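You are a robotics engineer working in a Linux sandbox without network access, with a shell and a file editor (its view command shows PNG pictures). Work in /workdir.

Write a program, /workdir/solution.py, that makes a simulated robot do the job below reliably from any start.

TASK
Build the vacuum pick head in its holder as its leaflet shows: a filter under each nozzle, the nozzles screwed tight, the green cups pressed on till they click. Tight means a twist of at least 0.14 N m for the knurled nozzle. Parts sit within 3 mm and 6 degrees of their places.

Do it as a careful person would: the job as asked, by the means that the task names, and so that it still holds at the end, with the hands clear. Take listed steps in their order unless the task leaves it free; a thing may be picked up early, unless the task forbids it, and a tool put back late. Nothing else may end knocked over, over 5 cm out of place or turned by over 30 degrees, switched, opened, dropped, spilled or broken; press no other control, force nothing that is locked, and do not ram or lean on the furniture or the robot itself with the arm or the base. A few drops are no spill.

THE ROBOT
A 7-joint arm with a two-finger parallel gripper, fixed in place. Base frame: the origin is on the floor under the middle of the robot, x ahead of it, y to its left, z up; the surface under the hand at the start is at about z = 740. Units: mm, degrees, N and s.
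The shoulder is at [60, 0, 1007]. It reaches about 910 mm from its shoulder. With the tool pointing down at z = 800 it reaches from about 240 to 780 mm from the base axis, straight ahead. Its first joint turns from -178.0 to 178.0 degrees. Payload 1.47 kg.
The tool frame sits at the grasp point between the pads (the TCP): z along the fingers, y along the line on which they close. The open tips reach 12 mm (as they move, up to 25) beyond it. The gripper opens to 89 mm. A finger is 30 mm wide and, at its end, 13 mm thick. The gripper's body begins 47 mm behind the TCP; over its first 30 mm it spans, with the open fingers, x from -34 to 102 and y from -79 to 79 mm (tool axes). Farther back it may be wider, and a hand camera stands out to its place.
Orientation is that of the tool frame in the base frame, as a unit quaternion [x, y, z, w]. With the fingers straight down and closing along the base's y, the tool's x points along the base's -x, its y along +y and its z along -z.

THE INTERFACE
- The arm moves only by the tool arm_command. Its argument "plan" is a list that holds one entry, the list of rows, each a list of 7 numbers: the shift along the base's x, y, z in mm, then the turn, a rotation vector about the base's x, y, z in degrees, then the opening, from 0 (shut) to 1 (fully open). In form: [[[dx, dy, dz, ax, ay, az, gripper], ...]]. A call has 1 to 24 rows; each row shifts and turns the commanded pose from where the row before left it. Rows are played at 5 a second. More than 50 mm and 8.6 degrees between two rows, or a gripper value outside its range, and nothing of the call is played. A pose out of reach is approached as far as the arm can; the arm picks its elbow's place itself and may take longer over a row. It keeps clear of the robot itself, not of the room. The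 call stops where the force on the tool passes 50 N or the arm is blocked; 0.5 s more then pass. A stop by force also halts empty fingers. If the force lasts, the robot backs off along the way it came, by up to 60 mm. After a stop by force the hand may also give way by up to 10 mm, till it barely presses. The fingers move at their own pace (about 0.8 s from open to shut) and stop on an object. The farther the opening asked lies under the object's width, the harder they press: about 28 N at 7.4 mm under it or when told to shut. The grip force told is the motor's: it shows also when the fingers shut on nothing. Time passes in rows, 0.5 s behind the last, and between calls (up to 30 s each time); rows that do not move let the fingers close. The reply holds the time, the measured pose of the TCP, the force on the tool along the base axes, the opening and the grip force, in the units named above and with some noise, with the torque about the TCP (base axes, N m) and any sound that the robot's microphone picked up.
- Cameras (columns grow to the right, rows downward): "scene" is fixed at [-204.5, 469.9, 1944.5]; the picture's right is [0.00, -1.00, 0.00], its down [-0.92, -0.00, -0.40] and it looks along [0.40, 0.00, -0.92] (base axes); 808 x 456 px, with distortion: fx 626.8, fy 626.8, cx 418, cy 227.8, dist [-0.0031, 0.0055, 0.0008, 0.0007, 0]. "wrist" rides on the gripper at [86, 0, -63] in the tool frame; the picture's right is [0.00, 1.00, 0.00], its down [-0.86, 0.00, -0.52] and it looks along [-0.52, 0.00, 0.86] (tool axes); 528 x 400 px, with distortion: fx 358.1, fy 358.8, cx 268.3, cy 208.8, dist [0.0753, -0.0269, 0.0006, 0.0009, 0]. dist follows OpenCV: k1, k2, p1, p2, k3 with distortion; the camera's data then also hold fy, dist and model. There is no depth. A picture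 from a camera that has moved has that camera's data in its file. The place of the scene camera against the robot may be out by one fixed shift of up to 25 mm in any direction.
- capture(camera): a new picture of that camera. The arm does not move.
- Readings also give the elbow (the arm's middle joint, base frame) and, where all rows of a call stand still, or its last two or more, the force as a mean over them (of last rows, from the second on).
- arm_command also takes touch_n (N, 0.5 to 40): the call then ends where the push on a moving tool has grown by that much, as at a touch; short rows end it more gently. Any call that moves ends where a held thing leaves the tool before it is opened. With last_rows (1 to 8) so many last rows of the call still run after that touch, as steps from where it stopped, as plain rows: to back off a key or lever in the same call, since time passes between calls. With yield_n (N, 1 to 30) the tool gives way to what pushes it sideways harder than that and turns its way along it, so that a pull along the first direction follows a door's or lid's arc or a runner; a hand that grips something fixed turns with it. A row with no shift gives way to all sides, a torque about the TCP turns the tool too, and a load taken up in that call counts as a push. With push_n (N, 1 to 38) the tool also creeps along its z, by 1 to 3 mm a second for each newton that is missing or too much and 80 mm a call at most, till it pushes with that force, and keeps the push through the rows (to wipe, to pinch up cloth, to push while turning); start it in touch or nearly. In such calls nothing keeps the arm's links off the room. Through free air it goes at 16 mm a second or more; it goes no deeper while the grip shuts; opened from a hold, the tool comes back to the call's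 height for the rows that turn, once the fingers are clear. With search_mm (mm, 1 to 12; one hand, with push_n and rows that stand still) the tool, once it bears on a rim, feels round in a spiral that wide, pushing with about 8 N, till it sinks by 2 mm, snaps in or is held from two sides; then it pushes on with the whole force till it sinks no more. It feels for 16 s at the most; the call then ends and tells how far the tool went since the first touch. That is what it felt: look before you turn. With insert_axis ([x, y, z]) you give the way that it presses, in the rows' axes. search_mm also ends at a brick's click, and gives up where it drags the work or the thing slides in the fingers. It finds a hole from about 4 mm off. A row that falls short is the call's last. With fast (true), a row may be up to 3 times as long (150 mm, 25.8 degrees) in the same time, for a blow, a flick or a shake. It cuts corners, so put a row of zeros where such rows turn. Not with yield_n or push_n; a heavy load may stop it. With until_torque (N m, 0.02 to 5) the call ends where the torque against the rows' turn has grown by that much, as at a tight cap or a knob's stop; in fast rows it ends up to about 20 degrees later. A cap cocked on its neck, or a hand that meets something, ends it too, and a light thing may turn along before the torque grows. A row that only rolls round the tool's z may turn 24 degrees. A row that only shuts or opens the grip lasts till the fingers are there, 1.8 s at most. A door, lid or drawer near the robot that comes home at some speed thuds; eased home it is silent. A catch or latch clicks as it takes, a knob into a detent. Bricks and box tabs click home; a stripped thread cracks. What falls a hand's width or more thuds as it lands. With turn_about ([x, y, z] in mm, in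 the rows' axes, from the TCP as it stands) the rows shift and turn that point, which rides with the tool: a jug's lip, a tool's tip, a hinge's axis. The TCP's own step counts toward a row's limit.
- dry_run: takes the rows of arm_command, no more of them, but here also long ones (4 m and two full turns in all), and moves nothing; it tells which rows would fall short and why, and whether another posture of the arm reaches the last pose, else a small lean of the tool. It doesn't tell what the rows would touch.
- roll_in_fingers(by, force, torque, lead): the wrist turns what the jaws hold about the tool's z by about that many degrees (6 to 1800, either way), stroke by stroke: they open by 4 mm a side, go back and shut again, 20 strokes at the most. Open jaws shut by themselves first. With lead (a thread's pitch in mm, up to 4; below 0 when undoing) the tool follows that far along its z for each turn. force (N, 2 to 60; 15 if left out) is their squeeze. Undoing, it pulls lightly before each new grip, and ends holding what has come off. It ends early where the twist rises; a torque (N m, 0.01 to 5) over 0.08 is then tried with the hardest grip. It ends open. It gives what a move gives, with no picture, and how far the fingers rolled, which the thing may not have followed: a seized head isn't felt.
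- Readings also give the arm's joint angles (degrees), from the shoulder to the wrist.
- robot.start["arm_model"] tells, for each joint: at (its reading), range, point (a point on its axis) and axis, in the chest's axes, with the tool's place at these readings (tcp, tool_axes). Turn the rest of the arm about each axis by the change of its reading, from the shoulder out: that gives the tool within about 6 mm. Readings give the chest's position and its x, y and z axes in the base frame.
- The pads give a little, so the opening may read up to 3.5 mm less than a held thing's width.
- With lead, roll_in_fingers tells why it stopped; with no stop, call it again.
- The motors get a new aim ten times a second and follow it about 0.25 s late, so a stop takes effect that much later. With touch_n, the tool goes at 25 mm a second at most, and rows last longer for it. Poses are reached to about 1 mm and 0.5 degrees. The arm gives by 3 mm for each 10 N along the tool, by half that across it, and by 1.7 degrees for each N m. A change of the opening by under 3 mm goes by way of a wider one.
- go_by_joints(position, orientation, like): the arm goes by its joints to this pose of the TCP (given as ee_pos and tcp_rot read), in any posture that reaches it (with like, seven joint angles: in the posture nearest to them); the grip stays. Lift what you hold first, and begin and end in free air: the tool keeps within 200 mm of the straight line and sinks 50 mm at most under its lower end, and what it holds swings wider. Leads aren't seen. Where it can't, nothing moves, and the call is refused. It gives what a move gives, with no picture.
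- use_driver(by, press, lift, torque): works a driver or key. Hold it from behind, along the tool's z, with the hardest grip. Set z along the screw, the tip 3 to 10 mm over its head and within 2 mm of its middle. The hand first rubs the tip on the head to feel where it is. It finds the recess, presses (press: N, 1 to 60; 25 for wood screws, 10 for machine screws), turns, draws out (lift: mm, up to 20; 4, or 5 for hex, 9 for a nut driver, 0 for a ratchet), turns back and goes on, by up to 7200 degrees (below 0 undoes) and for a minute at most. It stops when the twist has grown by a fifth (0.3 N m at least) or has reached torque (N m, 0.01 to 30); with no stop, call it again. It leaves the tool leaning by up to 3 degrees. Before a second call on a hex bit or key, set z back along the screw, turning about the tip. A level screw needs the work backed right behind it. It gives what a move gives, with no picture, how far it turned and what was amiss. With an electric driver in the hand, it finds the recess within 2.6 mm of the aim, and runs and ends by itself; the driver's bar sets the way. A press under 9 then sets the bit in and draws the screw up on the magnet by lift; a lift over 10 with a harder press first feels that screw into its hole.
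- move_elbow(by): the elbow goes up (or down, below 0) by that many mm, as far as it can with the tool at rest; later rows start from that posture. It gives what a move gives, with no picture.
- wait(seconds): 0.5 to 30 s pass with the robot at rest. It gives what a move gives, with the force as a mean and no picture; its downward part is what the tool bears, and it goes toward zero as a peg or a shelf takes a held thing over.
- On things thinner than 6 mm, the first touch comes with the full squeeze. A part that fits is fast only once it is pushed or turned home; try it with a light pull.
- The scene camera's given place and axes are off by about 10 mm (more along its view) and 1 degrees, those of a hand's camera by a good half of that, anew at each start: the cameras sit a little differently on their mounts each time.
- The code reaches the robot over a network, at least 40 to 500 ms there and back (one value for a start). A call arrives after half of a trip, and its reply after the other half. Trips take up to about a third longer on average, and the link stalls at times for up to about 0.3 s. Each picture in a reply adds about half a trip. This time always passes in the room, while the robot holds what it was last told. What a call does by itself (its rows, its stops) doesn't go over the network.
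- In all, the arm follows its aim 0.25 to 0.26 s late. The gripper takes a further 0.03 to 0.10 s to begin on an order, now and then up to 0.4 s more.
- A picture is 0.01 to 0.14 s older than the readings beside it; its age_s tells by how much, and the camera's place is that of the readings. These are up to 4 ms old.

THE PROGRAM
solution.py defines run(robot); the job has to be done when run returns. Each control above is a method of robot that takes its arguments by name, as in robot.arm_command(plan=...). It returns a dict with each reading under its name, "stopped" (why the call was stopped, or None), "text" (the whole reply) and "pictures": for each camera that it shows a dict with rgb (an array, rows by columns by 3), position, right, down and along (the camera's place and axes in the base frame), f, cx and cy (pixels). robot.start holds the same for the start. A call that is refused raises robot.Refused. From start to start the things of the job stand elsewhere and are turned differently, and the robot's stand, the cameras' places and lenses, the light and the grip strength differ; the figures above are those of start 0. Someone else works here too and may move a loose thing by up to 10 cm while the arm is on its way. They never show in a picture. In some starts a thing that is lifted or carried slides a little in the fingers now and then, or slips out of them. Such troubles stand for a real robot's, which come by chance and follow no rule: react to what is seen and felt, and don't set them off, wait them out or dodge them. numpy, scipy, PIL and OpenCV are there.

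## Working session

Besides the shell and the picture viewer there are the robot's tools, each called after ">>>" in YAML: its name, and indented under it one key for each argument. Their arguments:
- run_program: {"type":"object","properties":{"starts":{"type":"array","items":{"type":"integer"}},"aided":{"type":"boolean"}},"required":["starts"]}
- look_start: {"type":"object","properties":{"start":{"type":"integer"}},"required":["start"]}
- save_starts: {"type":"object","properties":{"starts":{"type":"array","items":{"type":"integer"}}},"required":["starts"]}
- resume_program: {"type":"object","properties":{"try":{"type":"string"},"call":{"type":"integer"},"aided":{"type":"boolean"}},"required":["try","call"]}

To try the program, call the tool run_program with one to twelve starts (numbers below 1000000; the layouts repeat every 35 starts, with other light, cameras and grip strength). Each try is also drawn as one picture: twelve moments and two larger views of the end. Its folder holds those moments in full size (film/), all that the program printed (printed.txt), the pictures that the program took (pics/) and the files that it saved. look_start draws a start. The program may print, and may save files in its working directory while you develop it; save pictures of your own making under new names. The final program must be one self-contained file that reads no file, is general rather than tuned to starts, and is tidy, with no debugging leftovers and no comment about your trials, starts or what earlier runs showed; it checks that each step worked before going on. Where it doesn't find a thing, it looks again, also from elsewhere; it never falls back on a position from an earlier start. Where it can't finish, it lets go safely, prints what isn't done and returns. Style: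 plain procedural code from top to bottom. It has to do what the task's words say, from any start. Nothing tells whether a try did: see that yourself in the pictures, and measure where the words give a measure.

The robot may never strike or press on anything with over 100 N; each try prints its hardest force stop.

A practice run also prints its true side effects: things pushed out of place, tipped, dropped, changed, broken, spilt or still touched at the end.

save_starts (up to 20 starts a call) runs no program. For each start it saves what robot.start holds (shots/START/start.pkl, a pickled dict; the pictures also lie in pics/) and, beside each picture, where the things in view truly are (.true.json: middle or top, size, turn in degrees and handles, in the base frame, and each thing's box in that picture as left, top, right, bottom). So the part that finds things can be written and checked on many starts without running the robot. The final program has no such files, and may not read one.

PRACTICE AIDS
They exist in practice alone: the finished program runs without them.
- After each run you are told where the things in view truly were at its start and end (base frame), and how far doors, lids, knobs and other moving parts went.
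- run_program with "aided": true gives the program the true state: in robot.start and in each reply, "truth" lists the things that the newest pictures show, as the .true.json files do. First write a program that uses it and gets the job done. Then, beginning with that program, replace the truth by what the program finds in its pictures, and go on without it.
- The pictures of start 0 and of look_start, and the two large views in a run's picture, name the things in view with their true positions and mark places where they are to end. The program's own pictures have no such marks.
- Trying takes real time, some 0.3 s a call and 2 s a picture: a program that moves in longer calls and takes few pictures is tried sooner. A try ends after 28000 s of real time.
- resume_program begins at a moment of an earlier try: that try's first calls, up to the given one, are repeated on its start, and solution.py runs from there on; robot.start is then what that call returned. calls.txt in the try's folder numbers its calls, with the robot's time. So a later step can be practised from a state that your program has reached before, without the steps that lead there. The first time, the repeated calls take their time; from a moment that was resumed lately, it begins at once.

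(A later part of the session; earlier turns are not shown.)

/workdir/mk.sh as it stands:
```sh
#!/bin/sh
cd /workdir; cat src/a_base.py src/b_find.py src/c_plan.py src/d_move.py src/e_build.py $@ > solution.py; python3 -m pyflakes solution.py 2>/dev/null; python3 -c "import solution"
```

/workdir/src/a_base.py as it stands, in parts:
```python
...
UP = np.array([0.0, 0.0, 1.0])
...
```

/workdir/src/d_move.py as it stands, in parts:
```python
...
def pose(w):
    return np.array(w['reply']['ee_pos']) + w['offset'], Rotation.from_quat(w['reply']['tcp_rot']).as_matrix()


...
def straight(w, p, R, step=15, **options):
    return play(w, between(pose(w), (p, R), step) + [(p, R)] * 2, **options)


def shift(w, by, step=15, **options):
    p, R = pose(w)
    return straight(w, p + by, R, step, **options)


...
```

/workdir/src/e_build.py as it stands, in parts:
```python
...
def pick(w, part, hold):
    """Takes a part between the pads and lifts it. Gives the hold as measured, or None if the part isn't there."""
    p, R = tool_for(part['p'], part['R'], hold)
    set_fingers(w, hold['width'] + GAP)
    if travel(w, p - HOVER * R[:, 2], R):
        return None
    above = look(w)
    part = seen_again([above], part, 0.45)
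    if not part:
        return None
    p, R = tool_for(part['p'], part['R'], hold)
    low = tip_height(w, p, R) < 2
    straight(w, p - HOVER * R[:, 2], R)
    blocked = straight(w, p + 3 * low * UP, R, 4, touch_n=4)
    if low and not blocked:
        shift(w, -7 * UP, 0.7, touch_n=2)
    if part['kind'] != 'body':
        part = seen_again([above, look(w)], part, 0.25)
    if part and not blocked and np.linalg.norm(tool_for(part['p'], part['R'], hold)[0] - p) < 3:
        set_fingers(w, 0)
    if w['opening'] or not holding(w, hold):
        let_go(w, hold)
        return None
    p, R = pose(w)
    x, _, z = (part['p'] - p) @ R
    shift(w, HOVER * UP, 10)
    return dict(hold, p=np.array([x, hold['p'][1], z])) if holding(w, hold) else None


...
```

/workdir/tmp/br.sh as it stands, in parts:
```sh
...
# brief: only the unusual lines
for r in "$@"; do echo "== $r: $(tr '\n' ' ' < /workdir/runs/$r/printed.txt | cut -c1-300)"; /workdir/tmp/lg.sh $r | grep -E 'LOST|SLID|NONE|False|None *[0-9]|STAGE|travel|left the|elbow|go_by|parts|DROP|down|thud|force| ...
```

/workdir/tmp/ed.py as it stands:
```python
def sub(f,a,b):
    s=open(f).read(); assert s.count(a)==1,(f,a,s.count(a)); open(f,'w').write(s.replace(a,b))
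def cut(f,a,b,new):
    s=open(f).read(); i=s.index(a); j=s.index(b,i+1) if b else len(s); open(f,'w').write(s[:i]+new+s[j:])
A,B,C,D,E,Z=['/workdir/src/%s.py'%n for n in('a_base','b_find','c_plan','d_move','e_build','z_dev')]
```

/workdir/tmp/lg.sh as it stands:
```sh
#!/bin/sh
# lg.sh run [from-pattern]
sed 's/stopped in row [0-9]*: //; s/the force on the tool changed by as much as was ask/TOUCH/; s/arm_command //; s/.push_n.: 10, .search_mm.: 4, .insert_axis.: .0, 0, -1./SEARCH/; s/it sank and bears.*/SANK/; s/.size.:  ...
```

>>> run_program:
  starts: [72,73,74,75,76,77,78,79,80,81,82,83]

```text
start 72: the program ran to its end; ended at 838 s after 310 calls; force stops 0; side effects: none; picture: runs/022_start72/film.png
truly, at the start (base frame, mm): pick head body middle [282.0, 302.0, 769.0], turned -25.0 degrees; bronze filter middle [496.0, 288.0, 752.0], turned -132.0 degrees; bronze filter middle [460.0, 512.0, 752.0], turned -44.0 degrees; bronze filter middle [372.0, 532.0, 752.0], turned -145.0 degrees; knurled nozzle middle [503.0, 475.0, 764.0], turned -47.0 degrees; suction cup middle [627.0, 361.0, 753.0], turned 146.0 degrees; knurled nozzle middle [659.0, 293.0, 764.0], turned -172.0 degrees; suction cup middle [427.0, 133.0, 753.0], turned -4.0 degrees; knurled nozzle middle [408.0, 193.0, 764.0], turned -76.0 degrees; suction cup middle [371.0, 223.0, 753.0], turned -55.0 degrees
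truly, at the end (base frame, mm): pick head body middle [393.0, 392.0, 779.0], turned 135.0 degrees; knurled nozzle middle [432.0, 353.0, 823.0], turned -97.0 degrees; suction cup middle [432.0, 353.0, 851.0], turned -90.0 degrees; knurled nozzle middle [393.0, 392.0, 823.0], turned -157.0 degrees; suction cup middle [393.0, 392.0, 851.0], turned 21.0 degrees; knurled nozzle middle [353.0, 432.0, 823.0], turned 39.0 degrees; suction cup middle [353.0, 432.0, 851.0], turned -13.0 degrees; pick head leaflet middle [586.0, 586.0, 873.0], turned -45.0 degrees
The pick head is built.

start 73: the program ran to its end; ended at 758 s after 279 calls; force stops 0; side effects: none; picture: runs/022_start73/film.png
truly, at the start (base frame, mm): pick head body middle [392.0, 381.0, 769.0], turned 138.0 degrees; bronze filter middle [180.0, 484.0, 752.0], turned -169.0 degrees; bronze filter middle [113.0, 644.0, 752.0], turned -124.0 degrees; bronze filter middle [373.0, 671.0, 752.0], turned -48.0 degrees; knurled nozzle middle [267.0, 445.0, 764.0], turned -22.0 degrees; suction cup middle [223.0, 533.0, 753.0], turned 92.0 degrees; knurled nozzle middle [320.0, 480.0, 764.0], turned 160.0 degrees; suction cup middle [516.0, 435.0, 753.0], turned 16.0 degrees; knurled nozzle middle [479.0, 227.0, 764.0], turned 28.0 degrees; suction cup middle [646.0, 382.0, 753.0], turned -127.0 degrees
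truly, at the end (base frame, mm): pick head body middle [393.0, 534.0, 779.0], turned 135.0 degrees; knurled nozzle middle [393.0, 534.0, 823.0], turned -43.0 degrees; suction cup middle [353.0, 573.0, 851.0], turned 89.0 degrees; knurled nozzle middle [433.0, 494.0, 823.0], turned 164.0 degrees; suction cup middle [393.0, 534.0, 851.0], turned 31.0 degrees; knurled nozzle middle [353.0, 573.0, 823.0], turned 93.0 degrees; suction cup middle [433.0, 494.0, 851.0], turned -32.0 degrees; pick head leaflet middle [544.0, 726.0, 873.0], turned -45.0 degrees
The pick head is built.

start 74: the program ran to its end; ended at 860 s after 294 calls; force stops 0; side effects: none; picture: runs/022_start74/film.png
truly, at the start (base frame, mm): pick head body middle [376.0, -217.0, 769.0], turned -95.0 degrees; bronze filter middle [694.0, -146.0, 752.0], turned -139.0 degrees; bronze filter middle [475.0, -314.0, 752.0], turned -170.0 degrees; bronze filter middle [605.0, -230.0, 752.0], turned -1.0 degrees; knurled nozzle middle [464.0, -81.0, 764.0], turned -136.0 degrees; suction cup middle [571.0, -292.0, 753.0], turned -7.0 degrees; knurled nozzle middle [419.0, -467.0, 764.0], turned -31.0 degrees; suction cup middle [543.0, -329.0, 753.0], turned 45.0 degrees; knurled nozzle middle [278.0, -295.0, 764.0], turned -73.0 degrees; suction cup middle [286.0, -143.0, 753.0], turned 144.0 degrees; yellow hose plug middle [682.0, 136.0, 747.0], turned -45.0 degrees; blue hose plug middle [654.0, 164.0, 747.0], turned -45.0 degrees; blue hose plug middle [710.0, 108.0, 747.0], turned -45.0 degrees; yellow hose plug middle [737.0, 81.0, 747.0], turned 135.0 degrees
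truly, at the end (base frame, mm): pick head body middle [464.0, -251.0, 779.0], turned 45.0 degrees; knurled nozzle middle [503.0, -211.0, 823.0], turned -120.0 degrees; suction cup middle [424.0, -290.0, 851.0], turned -2.0 degrees; knurled nozzle middle [464.0, -251.0, 823.0], turned 26.0 degrees; suction cup middle [503.0, -211.0, 851.0], turned 36.0 degrees; knurled nozzle middle [424.0, -290.0, 823.0], turned -17.0 degrees; suction cup middle [464.0, -251.0, 851.0], turned 134.0 degrees; pick head leaflet middle [645.0, -440.0, 873.0], turned -134.0 degrees
The pick head is built.

start 75: the program ran to its end; ended at 845 s after 314 calls; force stops 0; side effects: none; picture: runs/022_start75/film.png
truly, at the start (base frame, mm): pick head body middle [273.0, 449.0, 769.0], turned -168.0 degrees; bronze filter middle [409.0, 301.0, 752.0], turned -151.0 degrees; bronze filter middle [492.0, 475.0, 752.0], turned 79.0 degrees; bronze filter middle [141.0, 604.0, 752.0], turned 148.0 degrees; knurled nozzle middle [459.0, 583.0, 764.0], turned 22.0 degrees; suction cup middle [542.0, 485.0, 753.0], turned -84.0 degrees; knurled nozzle middle [620.0, 423.0, 764.0], turned -67.0 degrees; suction cup middle [473.0, 320.0, 753.0], turned 175.0 degrees; knurled nozzle middle [689.0, 398.0, 764.0], turned -3.0 degrees; suction cup middle [536.0, 403.0, 753.0], turned -164.0 degrees
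truly, at the end (base frame, mm): pick head body middle [393.0, 463.0, 779.0], turned -45.0 degrees; knurled nozzle middle [432.0, 424.0, 823.0], turned 28.0 degrees; suction cup middle [353.0, 503.0, 851.0], turned -79.0 degrees; knurled nozzle middle [393.0, 463.0, 823.0], turned -31.0 degrees; suction cup middle [393.0, 463.0, 851.0], turned -170.0 degrees; knurled nozzle middle [353.0, 503.0, 823.0], turned 64.0 degrees; suction cup middle [432.0, 424.0, 851.0], turned -107.0 degrees; pick head leaflet middle [575.0, 665.0, 873.0], turned -45.0 degrees
The pick head is built.

start 76: the program ran to its end; ended at 734 s after 270 calls; force stops 0; side effects: none; picture: runs/022_start76/film.png
truly, at the start (base frame, mm): pick head body middle [251.0, 439.0, 769.0], turned -54.0 degrees; bronze filter middle [117.0, 624.0, 752.0], turned 74.0 degrees; bronze filter middle [137.0, 483.0, 752.0], turned 39.0 degrees; bronze filter middle [520.0, 474.0, 752.0], turned 134.0 degrees; knurled nozzle middle [358.0, 360.0, 764.0], turned -126.0 degrees; suction cup middle [492.0, 391.0, 753.0], turned -60.0 degrees; knurled nozzle middle [411.0, 340.0, 764.0], turned 40.0 degrees; suction cup middle [561.0, 281.0, 753.0], turned -155.0 degrees; knurled nozzle middle [383.0, 254.0, 764.0], turned -135.0 degrees; suction cup middle [619.0, 416.0, 753.0], turned -3.0 degrees
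truly, at the end (base frame, mm): pick head body middle [357.0, 499.0, 779.0], turned -45.0 degrees; knurled nozzle middle [317.0, 538.0, 823.0], turned -50.0 degrees; suction cup middle [317.0, 538.0, 851.0], turned -15.0 degrees; knurled nozzle middle [397.0, 459.0, 823.0], turned 96.0 degrees; suction cup middle [357.0, 499.0, 851.0], turned -131.0 degrees; knurled nozzle middle [357.0, 499.0, 823.0], turned -120.0 degrees; suction cup middle [397.0, 459.0, 851.0], turned -18.0 degrees; pick head leaflet middle [558.0, 661.0, 873.0], turned -45.0 degrees
The pick head is built.

start 77: the program ran to its end; ended at 1171 s after 414 calls; force stops 0; side effects: none; picture: runs/022_start77/film.png
truly, at the start (base frame, mm): pick head body middle [490.0, 463.0, 769.0], turned 141.0 degrees; bronze filter middle [332.0, 274.0, 752.0], turned -49.0 degrees; bronze filter middle [208.0, 387.0, 752.0], turned 86.0 degrees; bronze filter middle [258.0, 327.0, 752.0], turned -89.0 degrees; knurled nozzle middle [481.0, 150.0, 764.0], turned 147.0 degrees; suction cup middle [614.0, 338.0, 753.0], turned 95.0 degrees; knurled nozzle middle [358.0, 304.0, 764.0], turned 53.0 degrees; suction cup middle [562.0, 187.0, 753.0], turned 52.0 degrees; knurled nozzle middle [691.0, 245.0, 764.0], turned 41.0 degrees; suction cup middle [565.0, 69.0, 753.0], turned -78.0 degrees
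truly, at the end (base frame, mm): pick head body middle [463.0, 322.0, 779.0], turned 135.0 degrees; knurled nozzle middle [424.0, 361.0, 823.0], turned 122.0 degrees; suction cup middle [424.0, 361.0, 851.0], turned 84.0 degrees; knurled nozzle middle [503.0, 282.0, 823.0], turned 73.0 degrees; suction cup middle [463.0, 322.0, 851.0], turned 67.0 degrees; knurled nozzle middle [463.0, 322.0, 823.0], turned 37.0 degrees; suction cup middle [503.0, 282.0, 851.0], turned -81.0 degrees; pick head leaflet middle [657.0, 515.0, 873.0], turned -45.0 degrees
The pick head is built.

start 78: the program ran to its end; ended at 731 s after 245 calls; force stops 0; side effects: none; picture: runs/022_start78/film.png
truly, at the start (base frame, mm): pick head body middle [347.0, 391.0, 769.0], turned 28.0 degrees; bronze filter middle [395.0, 720.0, 752.0], turned -56.0 degrees; bronze filter middle [187.0, 670.0, 752.0], turned 74.0 degrees; bronze filter middle [243.0, 432.0, 752.0], turned 131.0 degrees; knurled nozzle middle [178.0, 586.0, 764.0], turned -84.0 degrees; suction cup middle [291.0, 525.0, 753.0], turned -20.0 degrees; knurled nozzle middle [438.0, 298.0, 764.0], turned -20.0 degrees; suction cup middle [667.0, 413.0, 753.0], turned 142.0 degrees; knurled nozzle middle [532.0, 434.0, 764.0], turned 6.0 degrees; suction cup middle [490.0, 399.0, 753.0], turned 136.0 degrees
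truly, at the end (base frame, mm): pick head body middle [392.0, 534.0, 779.0], turned 135.0 degrees; knurled nozzle middle [353.0, 574.0, 823.0], turned -62.0 degrees; suction cup middle [353.0, 574.0, 851.0], turned -4.0 degrees; knurled nozzle middle [392.0, 534.0, 823.0], turned -6.0 degrees; suction cup middle [432.0, 495.0, 851.0], turned -173.0 degrees; knurled nozzle middle [432.0, 495.0, 823.0], turned 63.0 degrees; suction cup middle [392.0, 534.0, 851.0], turned 152.0 degrees; pick head leaflet middle [560.0, 742.0, 873.0], turned -43.0 degrees
The pick head is built.

start 79: the program ran to its end; ended at 1060 s after 409 calls; force stops 0; side effects: none; picture: runs/022_start79/film.png
truly, at the start (base frame, mm): pick head body middle [294.0, 454.0, 769.0], turned -49.0 degrees; bronze filter middle [206.0, 523.0, 752.0], turned 170.0 degrees; bronze filter middle [234.0, 796.0, 752.0], turned 67.0 degrees; bronze filter middle [555.0, 517.0, 752.0], turned -123.0 degrees; knurled nozzle middle [384.0, 372.0, 764.0], turned 49.0 degrees; suction cup middle [452.0, 327.0, 753.0], turned 14.0 degrees; knurled nozzle middle [403.0, 295.0, 764.0], turned -88.0 degrees; suction cup middle [524.0, 258.0, 753.0], turned -76.0 degrees; knurled nozzle middle [567.0, 467.0, 764.0], turned -149.0 degrees; suction cup middle [498.0, 560.0, 753.0], turned 156.0 degrees
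truly, at the end (base frame, mm): pick head body middle [393.0, 534.0, 779.0], turned -45.0 degrees; knurled nozzle middle [354.0, 573.0, 823.0], turned 95.0 degrees; suction cup middle [433.0, 494.0, 851.0], turned -70.0 degrees; knurled nozzle middle [393.0, 534.0, 823.0], turned -67.0 degrees; suction cup middle [393.0, 534.0, 851.0], turned -49.0 degrees; knurled nozzle middle [433.0, 494.0, 823.0], turned -101.0 degrees; suction cup middle [354.0, 573.0, 851.0], turned 171.0 degrees; pick head leaflet middle [537.0, 756.0, 873.0], turned -46.0 degrees
The pick head is built.

start 80: the program ran to its end; ended at 813 s after 288 calls; force stops 0; side effects: none; picture: runs/022_start80/film.png
truly, at the start (base frame, mm): pick head body middle [544.0, 21.0, 769.0], turned 126.0 degrees; bronze filter middle [395.0, 247.0, 752.0], turned -168.0 degrees; bronze filter middle [594.0, 301.0, 752.0], turned -46.0 degrees; bronze filter middle [590.0, 403.0, 752.0], turned 100.0 degrees; knurled nozzle middle [648.0, 245.0, 764.0], turned 49.0 degrees; suction cup middle [673.0, 195.0, 753.0], turned 31.0 degrees; knurled nozzle middle [337.0, 219.0, 764.0], turned -51.0 degrees; suction cup middle [455.0, 125.0, 753.0], turned 66.0 degrees; knurled nozzle middle [618.0, 334.0, 764.0], turned -43.0 degrees; suction cup middle [670.0, 150.0, 753.0], turned -17.0 degrees; blue hose plug middle [119.0, 441.0, 747.0], turned 45.0 degrees; yellow hose plug middle [147.0, 470.0, 747.0], turned 45.0 degrees; blue hose plug middle [176.0, 498.0, 747.0], turned 45.0 degrees; yellow hose plug middle [202.0, 524.0, 747.0], turned -135.0 degrees
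truly, at the end (base frame, mm): pick head body middle [534.0, 251.0, 779.0], turned 135.0 degrees; knurled nozzle middle [574.0, 211.0, 823.0], turned -18.0 degrees; suction cup middle [495.0, 290.0, 851.0], turned 86.0 degrees; knurled nozzle middle [534.0, 251.0, 823.0], turned -67.0 degrees; suction cup middle [534.0, 251.0, 851.0], turned 72.0 degrees; knurled nozzle middle [495.0, 290.0, 823.0], turned -57.0 degrees; suction cup middle [574.0, 211.0, 851.0], turned 176.0 degrees; pick head leaflet middle [727.0, 444.0, 873.0], turned -45.0 degrees
The pick head is built.

start 81: the program ran to its end; ended at 715 s after 249 calls; force stops 0; side effects: none; picture: runs/022_start81/film.png
truly, at the start (base frame, mm): pick head body middle [411.0, 363.0, 769.0], turned -80.0 degrees; bronze filter middle [518.0, 550.0, 752.0], turned 41.0 degrees; bronze filter middle [288.0, 512.0, 752.0], turned -106.0 degrees; bronze filter middle [105.0, 617.0, 752.0], turned 127.0 degrees; knurled nozzle middle [220.0, 512.0, 764.0], turned 65.0 degrees; suction cup middle [413.0, 495.0, 763.0], turned -169.0 degrees; knurled nozzle middle [291.0, 436.0, 764.0], turned 17.0 degrees; suction cup middle [258.0, 471.0, 753.0], turned -129.0 degrees; knurled nozzle middle [639.0, 552.0, 764.0], turned -74.0 degrees; suction cup middle [386.0, 665.0, 753.0], turned 99.0 degrees; blue hose plug middle [-58.0, 760.0, 747.0], turned 45.0 degrees; yellow hose plug middle [-29.0, 788.0, 747.0], turned 45.0 degrees
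truly, at the end (base frame, mm): pick head body middle [357.0, 570.0, 779.0], turned -45.0 degrees; knurled nozzle middle [318.0, 609.0, 823.0], turned 71.0 degrees; suction cup middle [397.0, 530.0, 851.0], turned -104.0 degrees; knurled nozzle middle [357.0, 570.0, 823.0], turned -18.0 degrees; suction cup middle [357.0, 570.0, 851.0], turned -133.0 degrees; knurled nozzle middle [397.0, 530.0, 823.0], turned -29.0 degrees; suction cup middle [318.0, 609.0, 851.0], turned 93.0 degrees; pick head leaflet middle [471.0, 791.0, 873.0], turned -46.0 degrees
The pick head is built.

start 82: the program ran to its end; ended at 1074 s after 393 calls; force stops 0; side effects: none; picture: runs/022_start82/film.png
truly, at the start (base frame, mm): pick head body middle [461.0, 257.0, 769.0], turned -112.0 degrees; bronze filter middle [691.0, 315.0, 752.0], turned -19.0 degrees; bronze filter middle [701.0, 86.0, 752.0], turned -47.0 degrees; bronze filter middle [310.0, 361.0, 752.0], turned -162.0 degrees; knurled nozzle middle [740.0, -6.0, 764.0], turned 35.0 degrees; suction cup middle [540.0, 127.0, 753.0], turned -125.0 degrees; knurled nozzle middle [642.0, 16.0, 764.0], turned 153.0 degrees; suction cup middle [694.0, 187.0, 763.0], turned 141.0 degrees; knurled nozzle middle [570.0, 470.0, 764.0], turned 34.0 degrees; suction cup middle [768.0, 192.0, 753.0], turned -65.0 degrees
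truly, at the end (base frame, mm): pick head body middle [605.0, 251.0, 779.0], turned 135.0 degrees; knurled nozzle middle [605.0, 251.0, 823.0], turned 122.0 degrees; suction cup middle [605.0, 251.0, 851.0], turned -109.0 degrees; knurled nozzle middle [565.0, 291.0, 823.0], turned 153.0 degrees; suction cup middle [565.0, 291.0, 851.0], turned 176.0 degrees; knurled nozzle middle [644.0, 212.0, 823.0], turned -26.0 degrees; suction cup middle [644.0, 212.0, 851.0], turned 116.0 degrees; pick head leaflet middle [843.0, 395.0, 873.0], turned -45.0 degrees
The pick head is built.

start 83: the program ran to its end; ended at 744 s after 266 calls; force stops 0; side effects: none; picture: runs/022_start83/film.png
truly, at the start (base frame, mm): pick head body middle [337.0, 365.0, 769.0], turned 42.0 degrees; bronze filter middle [492.0, 516.0, 752.0], turned 1.0 degrees; bronze filter middle [477.0, 586.0, 752.0], turned 112.0 degrees; bronze filter middle [354.0, 605.0, 752.0], turned -43.0 degrees; knurled nozzle middle [249.0, 460.0, 764.0], turned 29.0 degrees; suction cup middle [529.0, 371.0, 753.0], turned -10.0 degrees; knurled nozzle middle [518.0, 174.0, 764.0], turned -131.0 degrees; suction cup middle [422.0, 258.0, 753.0], turned 87.0 degrees; knurled nozzle middle [409.0, 566.0, 764.0], turned 113.0 degrees; suction cup middle [452.0, 216.0, 753.0], turned 34.0 degrees
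truly, at the end (base frame, mm): pick head body middle [393.0, 463.0, 779.0], turned 135.0 degrees; knurled nozzle middle [433.0, 424.0, 823.0], turned 55.0 degrees; suction cup middle [433.0, 424.0, 851.0], turned 34.0 degrees; knurled nozzle middle [353.0, 502.0, 823.0], turned -62.0 degrees; suction cup middle [353.0, 502.0, 851.0], turned 133.0 degrees; knurled nozzle middle [393.0, 463.0, 823.0], turned 109.0 degrees; suction cup middle [393.0, 463.0, 851.0], turned 99.0 degrees; pick head leaflet middle [586.0, 657.0, 873.0], turned -45.0 degrees
The pick head is built.
```

```bash
cd /workdir && sed -i "s/|elbow|go_by|parts|/|/" tmp/br.sh && sed -i "s/grep -v 'ROLL/grep -v 'move_elbow\\\\|ROLL/" tmp/br.sh && cat tmp/br.sh && tmp/br.sh $(for i in 72 73 74 75 76 77 78 79 80 81 82 83; do echo 022_start$i; done)
```

```text
#!/bin/sh
# brief: only the unusual lines
for r in "$@"; do echo "== $r: $(tr '\n' ' ' < /workdir/runs/$r/printed.txt | cut -c1-300)"; /workdir/tmp/lg.sh $r | grep -E 'LOST|SLID|NONE|False|None *[0-9]|STAGE|travel|left the|DROP|down|thud|force|block|out of' | grep -v 'move_elbow\|ROLL\|TOUCH' | cut -c1-150; done
== 022_start72: The pick head is built. 
[135 p36] held [ 1.1 0. 32.1] SLID [-0. -0.1 1.2] 0.0 0.99
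[173 p42] seen nozzle [503.2 475.9 739.2] LOST 0.00
[173 p42] pick None 40.3 [ 23 50 37 76 -31 64 -127]
[216 p56] sits nozzle 3 False [0.1 1.8 9.2] 0.09
== 022_start73: The pick head is built. 
[172 p40] held [ 0.5 0. 32.8] SLID [-0. 0.1 -1.1] 0.0 0.98
[228 p51] held [-1.5 0. 36.2] SLID [ 0. -0.1 -1.1] 0.0 0.98
== 022_start74: The pick head is built. 
[238 p51] held [ 1.3 0. 35.5] SLID [-0. 0.1 -1.7] 0.0 0.63
== 022_start75: The pick head is built. 
[130 p34] seen nozzle [619.6 423. 739.7] LOST 0.00
[130 p34] pick None 39.5 [ 42 59 -10 51 9 71 24]
[172 p48] sits nozzle 3 False [2.6 2.4 7.8] 0.13
== 022_start76: The pick head is built. 
== 022_start77: The pick head is built. 
[168 p42] seen nozzle [358. 303.6 739.4] LOST 0.00
[168 p42] pick None 39.8 [ 28 5 17 137 -2 38 -22]
[210 p56] sits nozzle 3 False [-1.8 1.7 1.3] 0.16
[249 p65] {} t 760.1 [564.1 70. 827.8] F [0.9, 0.5, 0.2] w 0.0 the held thing left the tool; the commanded pose is [] 
[249 p65] pick None 0.0 [ 16 18 -8 118 3 44 -34]
[288 p79] sits cup 3 False [0. 1.2 8.7] 0.19
[323 p87] plan cup c66 t-130 [ 5.2 0. 11.1] ['50', '40'] STAGE
[335 p89] {} t 963.8 [513. 43.5 822.3] F [-0.7, -0.3, 0.0] w 0.0 the held thing left the tool; the commanded pose is [] 
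[335 p89] travel the held thing left the tool; the command [507.8 35.9 791.2] [513.7 43.3 822.4] [ 13.2 22.3 -28.4 123.1 60.3 69.8 -69.5]
[335 p89] down cup False [507.8 38.4 759. ] [ 13 22 -28 123 60 70 -70]
[374 p103] sits cup 3 False [0.6 1.4 7.8] 0.10
[374 p103] plan cup c66 t-130 [ 5.2 0. 11.1] ['50', '40'] STAGE
[389 p105] down cup True [507.8 38.4 759. ] [ 5 21 -22 123 52 65 38]
[400 p108] held [ 3.1 0. 35.6] SLID [0.7 0. 0.8] 0.0 0.83
== 022_start78: The pick head is built. 
== 022_start79: The pick head is built. 
[98 p28] {} t 202.6 [383.3 535.5 879.1] F [0.5, -0.1, 0.8] w 0.0 the held thing left the tool; the commanded pose is ['heard: thud'] 
[98 p28] travel the held thing left the tool; the command [421.7 479.3 865.3] [384.1 536.8 879.3] [ 42.5 24.1 17.4 108.8 -13. 28.4 7.6]
[98 p28] put filter False [-39. 58.5 46.1]
[135 p42] sits filter 3 False [ 0. -0.8 -14.5] 0.68
[137 p42] plan filter c34 t-40 [ 1.7 0. 36.2] ['43', '40'] STAGE
[147 p44] pick None 21.5 [ 41 59 35 75 18 40 -91]
[182 p58] sits filter 3 False [ -0.2 -0.8 -14.2] 0.66
[182 p58] plan filter c33 t-40 [ 1.7 0. 36.2] ['43', '40'] STAGE
[194 p60] down filter True [163.6 537.4 740. ] [ 93 52 6 69 -33 89 -38]
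[302 p85] held [-0.9 0. 35.1] SLID [ 0. 0.3 -1. ] 0.0 0.94
[316 p88] {} t 850.8 [432.7 367.9 915.3] F [-3.0, 1.8, -0.5] w 0.0 the held thing left the tool; the commanded pose is [] 
[316 p88] travel the held thing left the tool; the commande [353.7 574.1 902.5] [434.1 368.9 915.1] [ 26.2 14. 19.8 109.1 -5.2 58. 0.4]
[316 p88] put cup False [ 79.6 -205.1 44.6]
[353 p102] sits cup 3 False [-0.5 -2.4 6.8] 0.11
[371 p106] plan cup c36 t-90 [18.5 0. 23. ] ['3', '0'] STAGE
[385 p108] down cup True [429.4 340. 749.4] [ 59 16 -14 122 6 43 71]
== 022_start80: The pick head is built. 
[225 p51] held [-0.2 0. 33.7] SLID [-0. 0.1 -1.1] 0.0 0.97
[247 p56] plan cup c70 t-130 [ 5.2 0. 11.1] ['50', '40'] STAGE
[263 p58] down cup True [508.4 96.7 758. ] [ 0 31 -8 106 36 75 33]
== 022_start81: The pick head is built. 
== 022_start82: The pick head is built. 
[96 p28] {} t 217.0 [689.5 315. 835.3] F [0.4, 0.4, -1.1] w 0.0 the held thing left the tool; the commanded pose is [] 
[96 p28] pick None 0.0 [22 59 10 50 -9 72 0]
[130 p42] sits filter 3 False [ 0.1 -0.5 -14.4] 0.62
[132 p42] plan filter c41 t-130 [12.2 0. 19.3] ['39', '50'] STAGE
[145 p44] {} t 318.6 [487.8 174.3 788.9] F [0.9, 0.1, -0.2] w 0.0 the held thing left the tool; the commanded pose is [] 
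[145 p44] travel the held thing left the tool; the commande [489.5 174.6 787.6] [488.4 174.4 788.7] [ -35.8 33.5 41. 124.1 37.5 48.7 -132.6]
[145 p44] down filter False [483.4 197.1 764.4] [ -36 34 41 124 38 49 -133]
[184 p58] sits filter 3 False [ -0. -0.5 -14.1] 0.62
[239 p72] held [-1.1 0. 33.6] SLID [-0. 0. 3.2] 0.0 0.86
[306 p86] {} t 865.9 [764.4 191.7 830.5] F [0.7, -0.1, 0.0] w 0.1 the held thing left the tool; the commanded pose is [] 
[306 p86] pick None 0.1 [13 54 4 61 -3 55 -4]
[338 p100] sits cup 3 False [ 0.1 -1.8 6.3] 0.12
[355 p104] plan cup c67 t-130 [ 5.2 0. 11.1] ['50', '40'] STAGE
[369 p106] down cup True [604.4 63.2 758.5] [-36 36 29 105 28 54 60]
[379 p109] held [10.5 0. 32.4] SLID [ 1.8 -0.1 1. ] 0.0 0.83
== 022_start83: The pick head is built. 
[232 p55] held [-0.5 0. 33.8] SLID [-0. -0.2 -1.2] 0.0 0.98
```

```bash
cd /workdir && tmp/lg.sh 022_start79 | sed -n '/^\[98 /,/^\[200 /p' | head -30
```

```text
[98 p28] {} t 202.6 [383.3 535.5 879.1] F [0.5, -0.1, 0.8] w 0.0 the held thing left the tool; the commanded pose is ['heard: thud'] 
[98 p28] travel the held thing left the tool; the command [421.7 479.3 865.3] [384.1 536.8 879.3] [ 42.5 24.1 17.4 108.8 -13. 28.4 7.6]
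[98 p28] put filter False [-39. 58.5 46.1]
[103 p29] go_by_joints {} t 212.5 [ 335.6 601.3 1012.1] F [-0.2, -0.7, 0.5] w 88.9 None [] 
[128 p39] parts f[227 740 744]az0.1 n[568 467 739] n[385 371 739] n[403 294 739] c[525 257 739] c[453 326 739] c[499 561 739]
[129 p39] go_by_joints {} t 257.4 [ 480.9 491. 1017.9] F [-0.6, -0.5, 0.2] w 88.9 None [] 
[135 p42] sits filter 3 False [ 0. -0.8 -14.5] 0.68
[137 p42] go_by_joints {} t 276.3 [418.6 550.2 980. ] F [-0.1, 0.2, 0.2] w 88.9 None [] 
[137 p42] plan filter c34 t-40 [ 1.7 0. 36.2] ['43', '40'] STAGE
[142 p43] seen filter [226.9 740. 744.2] [-0.6 0.5 -0. ] 0.93
[144 p43] {'touch_n': 4} t 295.4 [244.6 720.8 769.3] F [0.6, 0.1, 1.1] w 21.5 TOUCH [] 
[145 p44] seen filter [226.3 740.4 744.2] [ 0.3 -0. 0. ] 0.88
[147 p44] pick None 21.5 [ 41 59 35 75 18 40 -91]
[151 p44] go_by_joints {} t 307.2 [417.5 551.1 978.2] F [0.4, 1.3, -0.4] w 89.1 None [] 
[175 p55] parts f[227 740 744]az0.1 n[385 371 739] n[568 467 739] n[403 294 739] c[525 257 739] c[453 327 739] c[499 561 739]
[182 p58] sits filter 3 False [ -0.2 -0.8 -14.2] 0.66
[182 p58] plan filter c33 t-40 [ 1.7 0. 36.2] ['43', '40'] STAGE
[185 p59] seen filter [226.7 739.9 744.2] [-0.2 0.8 -0. ] 0.96
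[188 p60] seen filter [226.5 740.7 744.2] [ 0.3 -0.4 0. ] 0.83
[190 p60] pick [-0.6 0. -1.3] 12.2 [ 44 63 39 68 11 42 -82]
[192 p60] {'touch_n': 2.5} t 396.4 [145.6 548.8 769.1] F [-0.3, -1.0, 2.1] w 12.2 TOUCH [] 
[194 p60] down filter True [163.6 537.4 740. ] [ 93 52 6 69 -33 89 -38]
[194 p60] plan filter c6 t0 [-0. 0. 41.] ['0', '0'] 
[198 p61] seen filter [163.4 537.4 738.5] [-1.1 0. -0. ] 1.00
[201 p62] seen filter [162.3 537.4 738.5] [-0.1 -0.3 0. ] 1.00
[203 p62] pick [-0.1 0. 0.6] 11.7 [ 75 23 5 109 -2 48 6]
[205 p63] held [-0.1 0. 41.6] same 1.00
[209 p63] aim [-0.5 0.4 0. ] [57 35 -5 87 3 58 -4]
[210 p63] put filter True [-0.4 -0.4 -0.6]
[213 p64] sits filter 1 True [ 0. -0.2 -0.3] 0.87
```

```bash
cd /workdir && python3 - <<'E'
import sys; sys.path.insert(0,'tmp')
from ed import *
sub(E,"""    blocked = straight(w, p + 3 * low * UP, R, 4, touch_n=4)
    if low and not blocked:
        shift(w, -7 * UP, 0.7, touch_n=2)
""","""    touched = straight(w, p + 3 * low * UP, R, 4, touch_n=4)
    blocked = touched and np.linalg.norm(pose(w)[0] - p - 3 * low * UP) > 2.5
    if low and not touched:
        shift(w, -7 * UP, 0.7, touch_n=2)
""")
E
./mk.sh src/z_dev.py
```

```text
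(no output)
```

>>> run_program:
  starts: [84,85,86,87,88,89,90,91,92,93,94,95]

```text
start 84: the program ran to its end; ended at 960 s after 350 calls; force stops 0; side effects: none; picture: runs/023_start84/film.png
truly, at the start (base frame, mm): pick head body middle [191.0, 463.0, 769.0], turned 105.0 degrees; bronze filter middle [57.0, 458.0, 752.0], turned 104.0 degrees; bronze filter middle [306.0, 387.0, 752.0], turned -162.0 degrees; bronze filter middle [40.0, 661.0, 752.0], turned 106.0 degrees; knurled nozzle middle [342.0, 502.0, 764.0], turned 3.0 degrees; suction cup middle [101.0, 476.0, 753.0], turned 27.0 degrees; knurled nozzle middle [343.0, 632.0, 764.0], turned 15.0 degrees; suction cup middle [278.0, 680.0, 753.0], turned -134.0 degrees; knurled nozzle middle [166.0, 654.0, 764.0], turned -75.0 degrees; suction cup middle [351.0, 410.0, 753.0], turned -141.0 degrees
truly, at the end (base frame, mm): pick head body middle [199.0, 555.0, 779.0], turned 0.0 degrees; knurled nozzle middle [143.0, 555.0, 823.0], turned 32.0 degrees; suction cup middle [143.0, 555.0, 851.0], turned -10.0 degrees; knurled nozzle middle [255.0, 555.0, 823.0], turned -16.0 degrees; suction cup middle [255.0, 555.0, 851.0], turned 96.0 degrees; knurled nozzle middle [199.0, 555.0, 823.0], turned -77.0 degrees; suction cup middle [199.0, 555.0, 851.0], turned -111.0 degrees; pick head leaflet middle [200.0, 829.0, 873.0], turned 0.0 degrees
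The pick head is built.

start 85: the program ran to its end; ended at 825 s after 278 calls; force stops 0; side effects: none; picture: runs/023_start85/film.png
truly, at the start (base frame, mm): pick head body middle [324.0, 354.0, 769.0], turned -67.0 degrees; bronze filter middle [76.0, 539.0, 752.0], turned 43.0 degrees; bronze filter middle [182.0, 519.0, 752.0], turned -139.0 degrees; bronze filter middle [140.0, 514.0, 752.0], turned -49.0 degrees; knurled nozzle middle [435.0, 279.0, 764.0], turned 138.0 degrees; suction cup middle [518.0, 486.0, 753.0], turned -130.0 degrees; knurled nozzle middle [413.0, 555.0, 764.0], turned 166.0 degrees; suction cup middle [503.0, 555.0, 753.0], turned 150.0 degrees; knurled nozzle middle [221.0, 768.0, 764.0], turned 68.0 degrees; suction cup middle [234.0, 468.0, 753.0], turned 27.0 degrees
truly, at the end (base frame, mm): pick head body middle [322.0, 534.0, 779.0], turned -45.0 degrees; knurled nozzle middle [282.0, 574.0, 823.0], turned 173.0 degrees; suction cup middle [322.0, 534.0, 851.0], turned -115.0 degrees; knurled nozzle middle [322.0, 534.0, 823.0], turned 176.0 degrees; suction cup middle [282.0, 574.0, 851.0], turned 23.0 degrees; knurled nozzle middle [361.0, 494.0, 823.0], turned 82.0 degrees; suction cup middle [361.0, 494.0, 851.0], turned -122.0 degrees; pick head leaflet middle [515.0, 727.0, 873.0], turned -45.0 degrees
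The pick head is built.

start 86: the program ran to its end; ended at 729 s after 252 calls; force stops 0; side effects: none; picture: runs/023_start86/film.png
truly, at the start (base frame, mm): pick head body middle [216.0, 360.0, 769.0], turned 124.0 degrees; bronze filter middle [443.0, 353.0, 752.0], turned -120.0 degrees; bronze filter middle [415.0, 292.0, 752.0], turned -106.0 degrees; bronze filter middle [371.0, 311.0, 752.0], turned -104.0 degrees; knurled nozzle middle [455.0, 524.0, 764.0], turned -153.0 degrees; suction cup middle [553.0, 547.0, 753.0], turned 34.0 degrees; knurled nozzle middle [588.0, 374.0, 764.0], turned 100.0 degrees; suction cup middle [575.0, 311.0, 753.0], turned 153.0 degrees; knurled nozzle middle [642.0, 321.0, 764.0], turned 25.0 degrees; suction cup middle [679.0, 533.0, 753.0], turned 119.0 degrees; blue hose plug middle [72.0, 376.0, 747.0], turned 90.0 degrees; yellow hose plug middle [72.0, 414.0, 747.0], turned -90.0 degrees; yellow hose plug middle [72.0, 336.0, 747.0], turned 90.0 degrees; blue hose plug middle [72.0, 296.0, 747.0], turned 90.0 degrees; pick head leaflet middle [435.0, 708.0, 873.0], turned -5.0 degrees
truly, at the end (base frame, mm): pick head body middle [500.0, 455.0, 779.0], turned 0.0 degrees; knurled nozzle middle [500.0, 455.0, 823.0], turned 167.0 degrees; suction cup middle [444.0, 456.0, 851.0], turned 55.0 degrees; knurled nozzle middle [556.0, 455.0, 823.0], turned 70.0 degrees; suction cup middle [500.0, 455.0, 851.0], turned 114.0 degrees; knurled nozzle middle [444.0, 456.0, 823.0], turned -26.0 degrees; suction cup middle [556.0, 455.0, 851.0], turned 69.0 degrees; pick head leaflet middle [435.0, 708.0, 873.0], turned -5.0 degrees
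The pick head is built.

start 87: the program ran to its end; ended at 746 s after 264 calls; force stops 0; side effects: none; picture: runs/023_start87/film.png
truly, at the start (base frame, mm): pick head body middle [201.0, 402.0, 769.0], turned 30.0 degrees; bronze filter middle [96.0, 493.0, 752.0], turned 127.0 degrees; bronze filter middle [137.0, 514.0, 752.0], turned -158.0 degrees; bronze filter middle [389.0, 530.0, 752.0], turned 100.0 degrees; knurled nozzle middle [440.0, 214.0, 764.0], turned -177.0 degrees; suction cup middle [383.0, 578.0, 753.0], turned -70.0 degrees; knurled nozzle middle [329.0, 248.0, 764.0], turned 122.0 degrees; suction cup middle [441.0, 411.0, 753.0], turned -98.0 degrees; knurled nozzle middle [334.0, 603.0, 764.0], turned -110.0 degrees; suction cup middle [466.0, 492.0, 753.0], turned -130.0 degrees
truly, at the end (base frame, mm): pick head body middle [287.0, 499.0, 779.0], turned 135.0 degrees; knurled nozzle middle [326.0, 459.0, 823.0], turned -108.0 degrees; suction cup middle [287.0, 499.0, 851.0], turned -96.0 degrees; knurled nozzle middle [247.0, 538.0, 823.0], turned 179.0 degrees; suction cup middle [326.0, 459.0, 851.0], turned -63.0 degrees; knurled nozzle middle [287.0, 499.0, 823.0], turned -153.0 degrees; suction cup middle [247.0, 538.0, 851.0], turned -165.0 degrees; pick head leaflet middle [485.0, 672.0, 873.0], turned -47.0 degrees
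The pick head is built.

start 88: the program ran to its end; ended at 809 s after 271 calls; force stops 0; side effects: none; picture: runs/023_start88/film.png
truly, at the start (base frame, mm): pick head body middle [229.0, 476.0, 769.0], turned 56.0 degrees; bronze filter middle [233.0, 661.0, 752.0], turned -126.0 degrees; bronze filter middle [246.0, 633.0, 752.0], turned -49.0 degrees; bronze filter middle [356.0, 361.0, 752.0], turned -91.0 degrees; knurled nozzle middle [443.0, 266.0, 764.0], turned 124.0 degrees; suction cup middle [516.0, 514.0, 753.0], turned 35.0 degrees; knurled nozzle middle [588.0, 243.0, 764.0], turned 146.0 degrees; suction cup middle [708.0, 385.0, 753.0], turned -137.0 degrees; knurled nozzle middle [577.0, 414.0, 764.0], turned 45.0 degrees; suction cup middle [489.0, 479.0, 753.0], turned 112.0 degrees
truly, at the end (base frame, mm): pick head body middle [392.0, 463.0, 779.0], turned 135.0 degrees; knurled nozzle middle [392.0, 463.0, 823.0], turned 150.0 degrees; suction cup middle [352.0, 503.0, 851.0], turned 31.0 degrees; knurled nozzle middle [352.0, 503.0, 823.0], turned -106.0 degrees; suction cup middle [432.0, 424.0, 851.0], turned 1.0 degrees; knurled nozzle middle [432.0, 424.0, 823.0], turned 101.0 degrees; suction cup middle [392.0, 463.0, 851.0], turned 98.0 degrees; pick head leaflet middle [598.0, 631.0, 873.0], turned -44.0 degrees
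The pick head is built.

start 89: the program ran to its end; ended at 701 s after 267 calls; force stops 0; side effects: none; picture: runs/023_start89/film.png
truly, at the start (base frame, mm): pick head body middle [204.0, 672.0, 769.0], turned -29.0 degrees; bronze filter middle [446.0, 587.0, 752.0], turned 87.0 degrees; bronze filter middle [203.0, 468.0, 752.0], turned 49.0 degrees; bronze filter middle [261.0, 502.0, 752.0], turned -36.0 degrees; knurled nozzle middle [543.0, 498.0, 764.0], turned 128.0 degrees; suction cup middle [681.0, 341.0, 753.0], turned -174.0 degrees; knurled nozzle middle [471.0, 313.0, 764.0], turned 0.0 degrees; suction cup middle [363.0, 343.0, 753.0], turned 85.0 degrees; knurled nozzle middle [492.0, 523.0, 764.0], turned 37.0 degrees; suction cup middle [565.0, 444.0, 753.0], turned 24.0 degrees
truly, at the end (base frame, mm): pick head body middle [393.0, 463.0, 779.0], turned -45.0 degrees; knurled nozzle middle [393.0, 463.0, 823.0], turned 74.0 degrees; suction cup middle [433.0, 424.0, 851.0], turned -129.0 degrees; knurled nozzle middle [433.0, 424.0, 823.0], turned 55.0 degrees; suction cup middle [353.0, 503.0, 851.0], turned 150.0 degrees; knurled nozzle middle [353.0, 503.0, 823.0], turned 82.0 degrees; suction cup middle [393.0, 463.0, 851.0], turned 39.0 degrees; pick head leaflet middle [586.0, 657.0, 873.0], turned -45.0 degrees
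The pick head is built.

start 90: the program ran to its end; ended at 863 s after 282 calls; force stops 0; side effects: none; picture: runs/023_start90/film.png
truly, at the start (base frame, mm): pick head body middle [510.0, 121.0, 769.0], turned -45.0 degrees; bronze filter middle [602.0, 296.0, 752.0], turned -104.0 degrees; bronze filter middle [570.0, 373.0, 752.0], turned -120.0 degrees; bronze filter middle [398.0, 280.0, 752.0], turned -22.0 degrees; knurled nozzle middle [491.0, 29.0, 764.0], turned 153.0 degrees; suction cup middle [582.0, -51.0, 753.0], turned -70.0 degrees; knurled nozzle middle [668.0, 272.0, 764.0], turned -128.0 degrees; suction cup middle [695.0, 181.0, 753.0], turned -14.0 degrees; knurled nozzle middle [422.0, 228.0, 764.0], turned 9.0 degrees; suction cup middle [754.0, 201.0, 753.0], turned -137.0 degrees; pick head leaflet middle [709.0, 450.0, 873.0], turned -46.0 degrees; yellow hose plug middle [202.0, 524.0, 747.0], turned -135.0 degrees; blue hose plug middle [176.0, 498.0, 747.0], turned 45.0 degrees; yellow hose plug middle [147.0, 470.0, 747.0], turned 45.0 degrees
truly, at the end (base frame, mm): pick head body middle [534.0, 251.0, 779.0], turned -45.0 degrees; knurled nozzle middle [494.0, 291.0, 823.0], turned 149.0 degrees; suction cup middle [534.0, 251.0, 851.0], turned -54.0 degrees; knurled nozzle middle [574.0, 212.0, 823.0], turned -18.0 degrees; suction cup middle [494.0, 291.0, 851.0], turned -28.0 degrees; knurled nozzle middle [534.0, 251.0, 823.0], turned 11.0 degrees; suction cup middle [574.0, 212.0, 851.0], turned -162.0 degrees; pick head leaflet middle [709.0, 450.0, 873.0], turned -46.0 degrees
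The pick head is built.

start 91: the program ran to its end; ended at 1331 s after 508 calls; force stops 0; side effects: none; picture: runs/023_start91/film.png
truly, at the start (base frame, mm): pick head body middle [178.0, 520.0, 769.0], turned -116.0 degrees; bronze filter middle [302.0, 679.0, 752.0], turned 10.0 degrees; bronze filter middle [93.0, 568.0, 752.0], turned -121.0 degrees; bronze filter middle [180.0, 754.0, 752.0], turned -147.0 degrees; knurled nozzle middle [471.0, 460.0, 764.0], turned 43.0 degrees; suction cup middle [261.0, 430.0, 753.0], turned -122.0 degrees; knurled nozzle middle [314.0, 300.0, 764.0], turned 13.0 degrees; suction cup middle [367.0, 611.0, 753.0], turned 144.0 degrees; knurled nozzle middle [269.0, 350.0, 764.0], turned -86.0 degrees; suction cup middle [380.0, 378.0, 753.0], turned 62.0 degrees
truly, at the end (base frame, mm): pick head body middle [322.0, 534.0, 779.0], turned -45.0 degrees; knurled nozzle middle [361.0, 495.0, 823.0], turned 88.0 degrees; suction cup middle [361.0, 495.0, 851.0], turned -117.0 degrees; knurled nozzle middle [322.0, 534.0, 823.0], turned 40.0 degrees; suction cup middle [322.0, 534.0, 851.0], turned 149.0 degrees; knurled nozzle middle [282.0, 574.0, 823.0], turned -52.0 degrees; suction cup middle [282.0, 574.0, 851.0], turned 97.0 degrees; pick head leaflet middle [515.0, 727.0, 873.0], turned -45.0 degrees
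The pick head is built.

start 92: the program ran to its end; ended at 848 s after 322 calls; force stops 0; side effects: none; picture: runs/023_start92/film.png
truly, at the start (base frame, mm): pick head body middle [386.0, 168.0, 769.0], turned 74.0 degrees; bronze filter middle [513.0, 382.0, 752.0], turned 172.0 degrees; bronze filter middle [555.0, 291.0, 752.0], turned 64.0 degrees; bronze filter middle [601.0, 268.0, 752.0], turned 141.0 degrees; knurled nozzle middle [743.0, -43.0, 764.0], turned -55.0 degrees; suction cup middle [545.0, -15.0, 753.0], turned -147.0 degrees; knurled nozzle middle [461.0, 22.0, 764.0], turned -85.0 degrees; suction cup middle [663.0, 73.0, 753.0], turned 168.0 degrees; knurled nozzle middle [603.0, -4.0, 764.0], turned -180.0 degrees; suction cup middle [485.0, 81.0, 753.0], turned 35.0 degrees; pick head leaflet middle [729.0, 360.0, 873.0], turned -45.0 degrees; yellow hose plug middle [147.0, 399.0, 747.0], turned 45.0 degrees
truly, at the end (base frame, mm): pick head body middle [534.0, 180.0, 779.0], turned -45.0 degrees; knurled nozzle middle [574.0, 140.0, 823.0], turned -68.0 degrees; suction cup middle [534.0, 180.0, 851.0], turned -132.0 degrees; knurled nozzle middle [534.0, 180.0, 823.0], turned -70.0 degrees; suction cup middle [495.0, 219.0, 851.0], turned 164.0 degrees; knurled nozzle middle [495.0, 219.0, 823.0], turned -172.0 degrees; suction cup middle [574.0, 140.0, 851.0], turned 32.0 degrees; pick head leaflet middle [729.0, 360.0, 873.0], turned -45.0 degrees
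The pick head is built.

start 93: the program ran to its end; ended at 877 s after 311 calls; force stops 0; side effects: none; picture: runs/023_start93/film.png
truly, at the start (base frame, mm): pick head body middle [132.0, 590.0, 769.0], turned -88.0 degrees; bronze filter middle [457.0, 468.0, 752.0], turned 161.0 degrees; bronze filter middle [352.0, 443.0, 752.0], turned -165.0 degrees; bronze filter middle [255.0, 561.0, 752.0], turned 121.0 degrees; knurled nozzle middle [341.0, 373.0, 764.0], turned 25.0 degrees; suction cup middle [272.0, 508.0, 753.0], turned 176.0 degrees; knurled nozzle middle [496.0, 303.0, 764.0], turned -171.0 degrees; suction cup middle [399.0, 387.0, 753.0], turned -4.0 degrees; knurled nozzle middle [341.0, 696.0, 764.0], turned -147.0 degrees; suction cup middle [502.0, 576.0, 753.0], turned -139.0 degrees
truly, at the end (base frame, mm): pick head body middle [358.0, 569.0, 779.0], turned -45.0 degrees; knurled nozzle middle [318.0, 609.0, 823.0], turned 72.0 degrees; suction cup middle [318.0, 609.0, 851.0], turned 171.0 degrees; knurled nozzle middle [358.0, 569.0, 823.0], turned 177.0 degrees; suction cup middle [358.0, 569.0, 851.0], turned 10.0 degrees; knurled nozzle middle [397.0, 530.0, 823.0], turned -108.0 degrees; suction cup middle [397.0, 530.0, 851.0], turned -124.0 degrees; pick head leaflet middle [538.0, 735.0, 873.0], turned -43.0 degrees
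The pick head is built.

start 94: the program ran to its end; ended at 844 s after 335 calls; force stops 0; side effects: none; picture: runs/023_start94/film.png
truly, at the start (base frame, mm): pick head body middle [159.0, 702.0, 769.0], turned 51.0 degrees; bronze filter middle [247.0, 430.0, 752.0], turned -127.0 degrees; bronze filter middle [392.0, 528.0, 752.0], turned -5.0 degrees; bronze filter middle [191.0, 408.0, 752.0], turned -85.0 degrees; knurled nozzle middle [503.0, 226.0, 764.0], turned -109.0 degrees; suction cup middle [329.0, 228.0, 753.0], turned 51.0 degrees; knurled nozzle middle [456.0, 494.0, 764.0], turned -68.0 degrees; suction cup middle [555.0, 280.0, 753.0], turned -89.0 degrees; knurled nozzle middle [505.0, 384.0, 764.0], turned 30.0 degrees; suction cup middle [354.0, 585.0, 753.0], turned 142.0 degrees
truly, at the end (base frame, mm): pick head body middle [321.0, 464.0, 779.0], turned 135.0 degrees; knurled nozzle middle [321.0, 464.0, 823.0], turned -34.0 degrees; suction cup middle [321.0, 464.0, 851.0], turned 76.0 degrees; knurled nozzle middle [282.0, 503.0, 823.0], turned -44.0 degrees; suction cup middle [361.0, 424.0, 851.0], turned -160.0 degrees; knurled nozzle middle [361.0, 424.0, 823.0], turned 26.0 degrees; suction cup middle [282.0, 503.0, 851.0], turned 146.0 degrees; pick head leaflet middle [502.0, 646.0, 873.0], turned -47.0 degrees
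The pick head is built.

start 95: the program ran to its end; ended at 845 s after 324 calls; force stops 0; side effects: none; picture: runs/023_start95/film.png
truly, at the start (base frame, mm): pick head body middle [300.0, 341.0, 769.0], turned -13.0 degrees; bronze filter middle [409.0, 537.0, 752.0], turned -71.0 degrees; bronze filter middle [227.0, 460.0, 752.0], turned -123.0 degrees; bronze filter middle [298.0, 635.0, 752.0], turned -163.0 degrees; knurled nozzle middle [166.0, 420.0, 764.0], turned -76.0 degrees; suction cup middle [488.0, 396.0, 753.0], turned -170.0 degrees; knurled nozzle middle [369.0, 601.0, 764.0], turned -127.0 degrees; suction cup middle [354.0, 188.0, 753.0], turned -33.0 degrees; knurled nozzle middle [472.0, 300.0, 764.0], turned -37.0 degrees; suction cup middle [645.0, 367.0, 753.0], turned -50.0 degrees
truly, at the end (base frame, mm): pick head body middle [357.0, 428.0, 779.0], turned 135.0 degrees; knurled nozzle middle [317.0, 468.0, 823.0], turned -63.0 degrees; suction cup middle [317.0, 468.0, 851.0], turned -125.0 degrees; knurled nozzle middle [357.0, 428.0, 823.0], turned -162.0 degrees; suction cup middle [357.0, 428.0, 851.0], turned -7.0 degrees; knurled nozzle middle [396.0, 388.0, 823.0], turned 19.0 degrees; suction cup middle [396.0, 388.0, 851.0], turned -40.0 degrees; pick head leaflet middle [551.0, 621.0, 873.0], turned -45.0 degrees
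The pick head is built.
```

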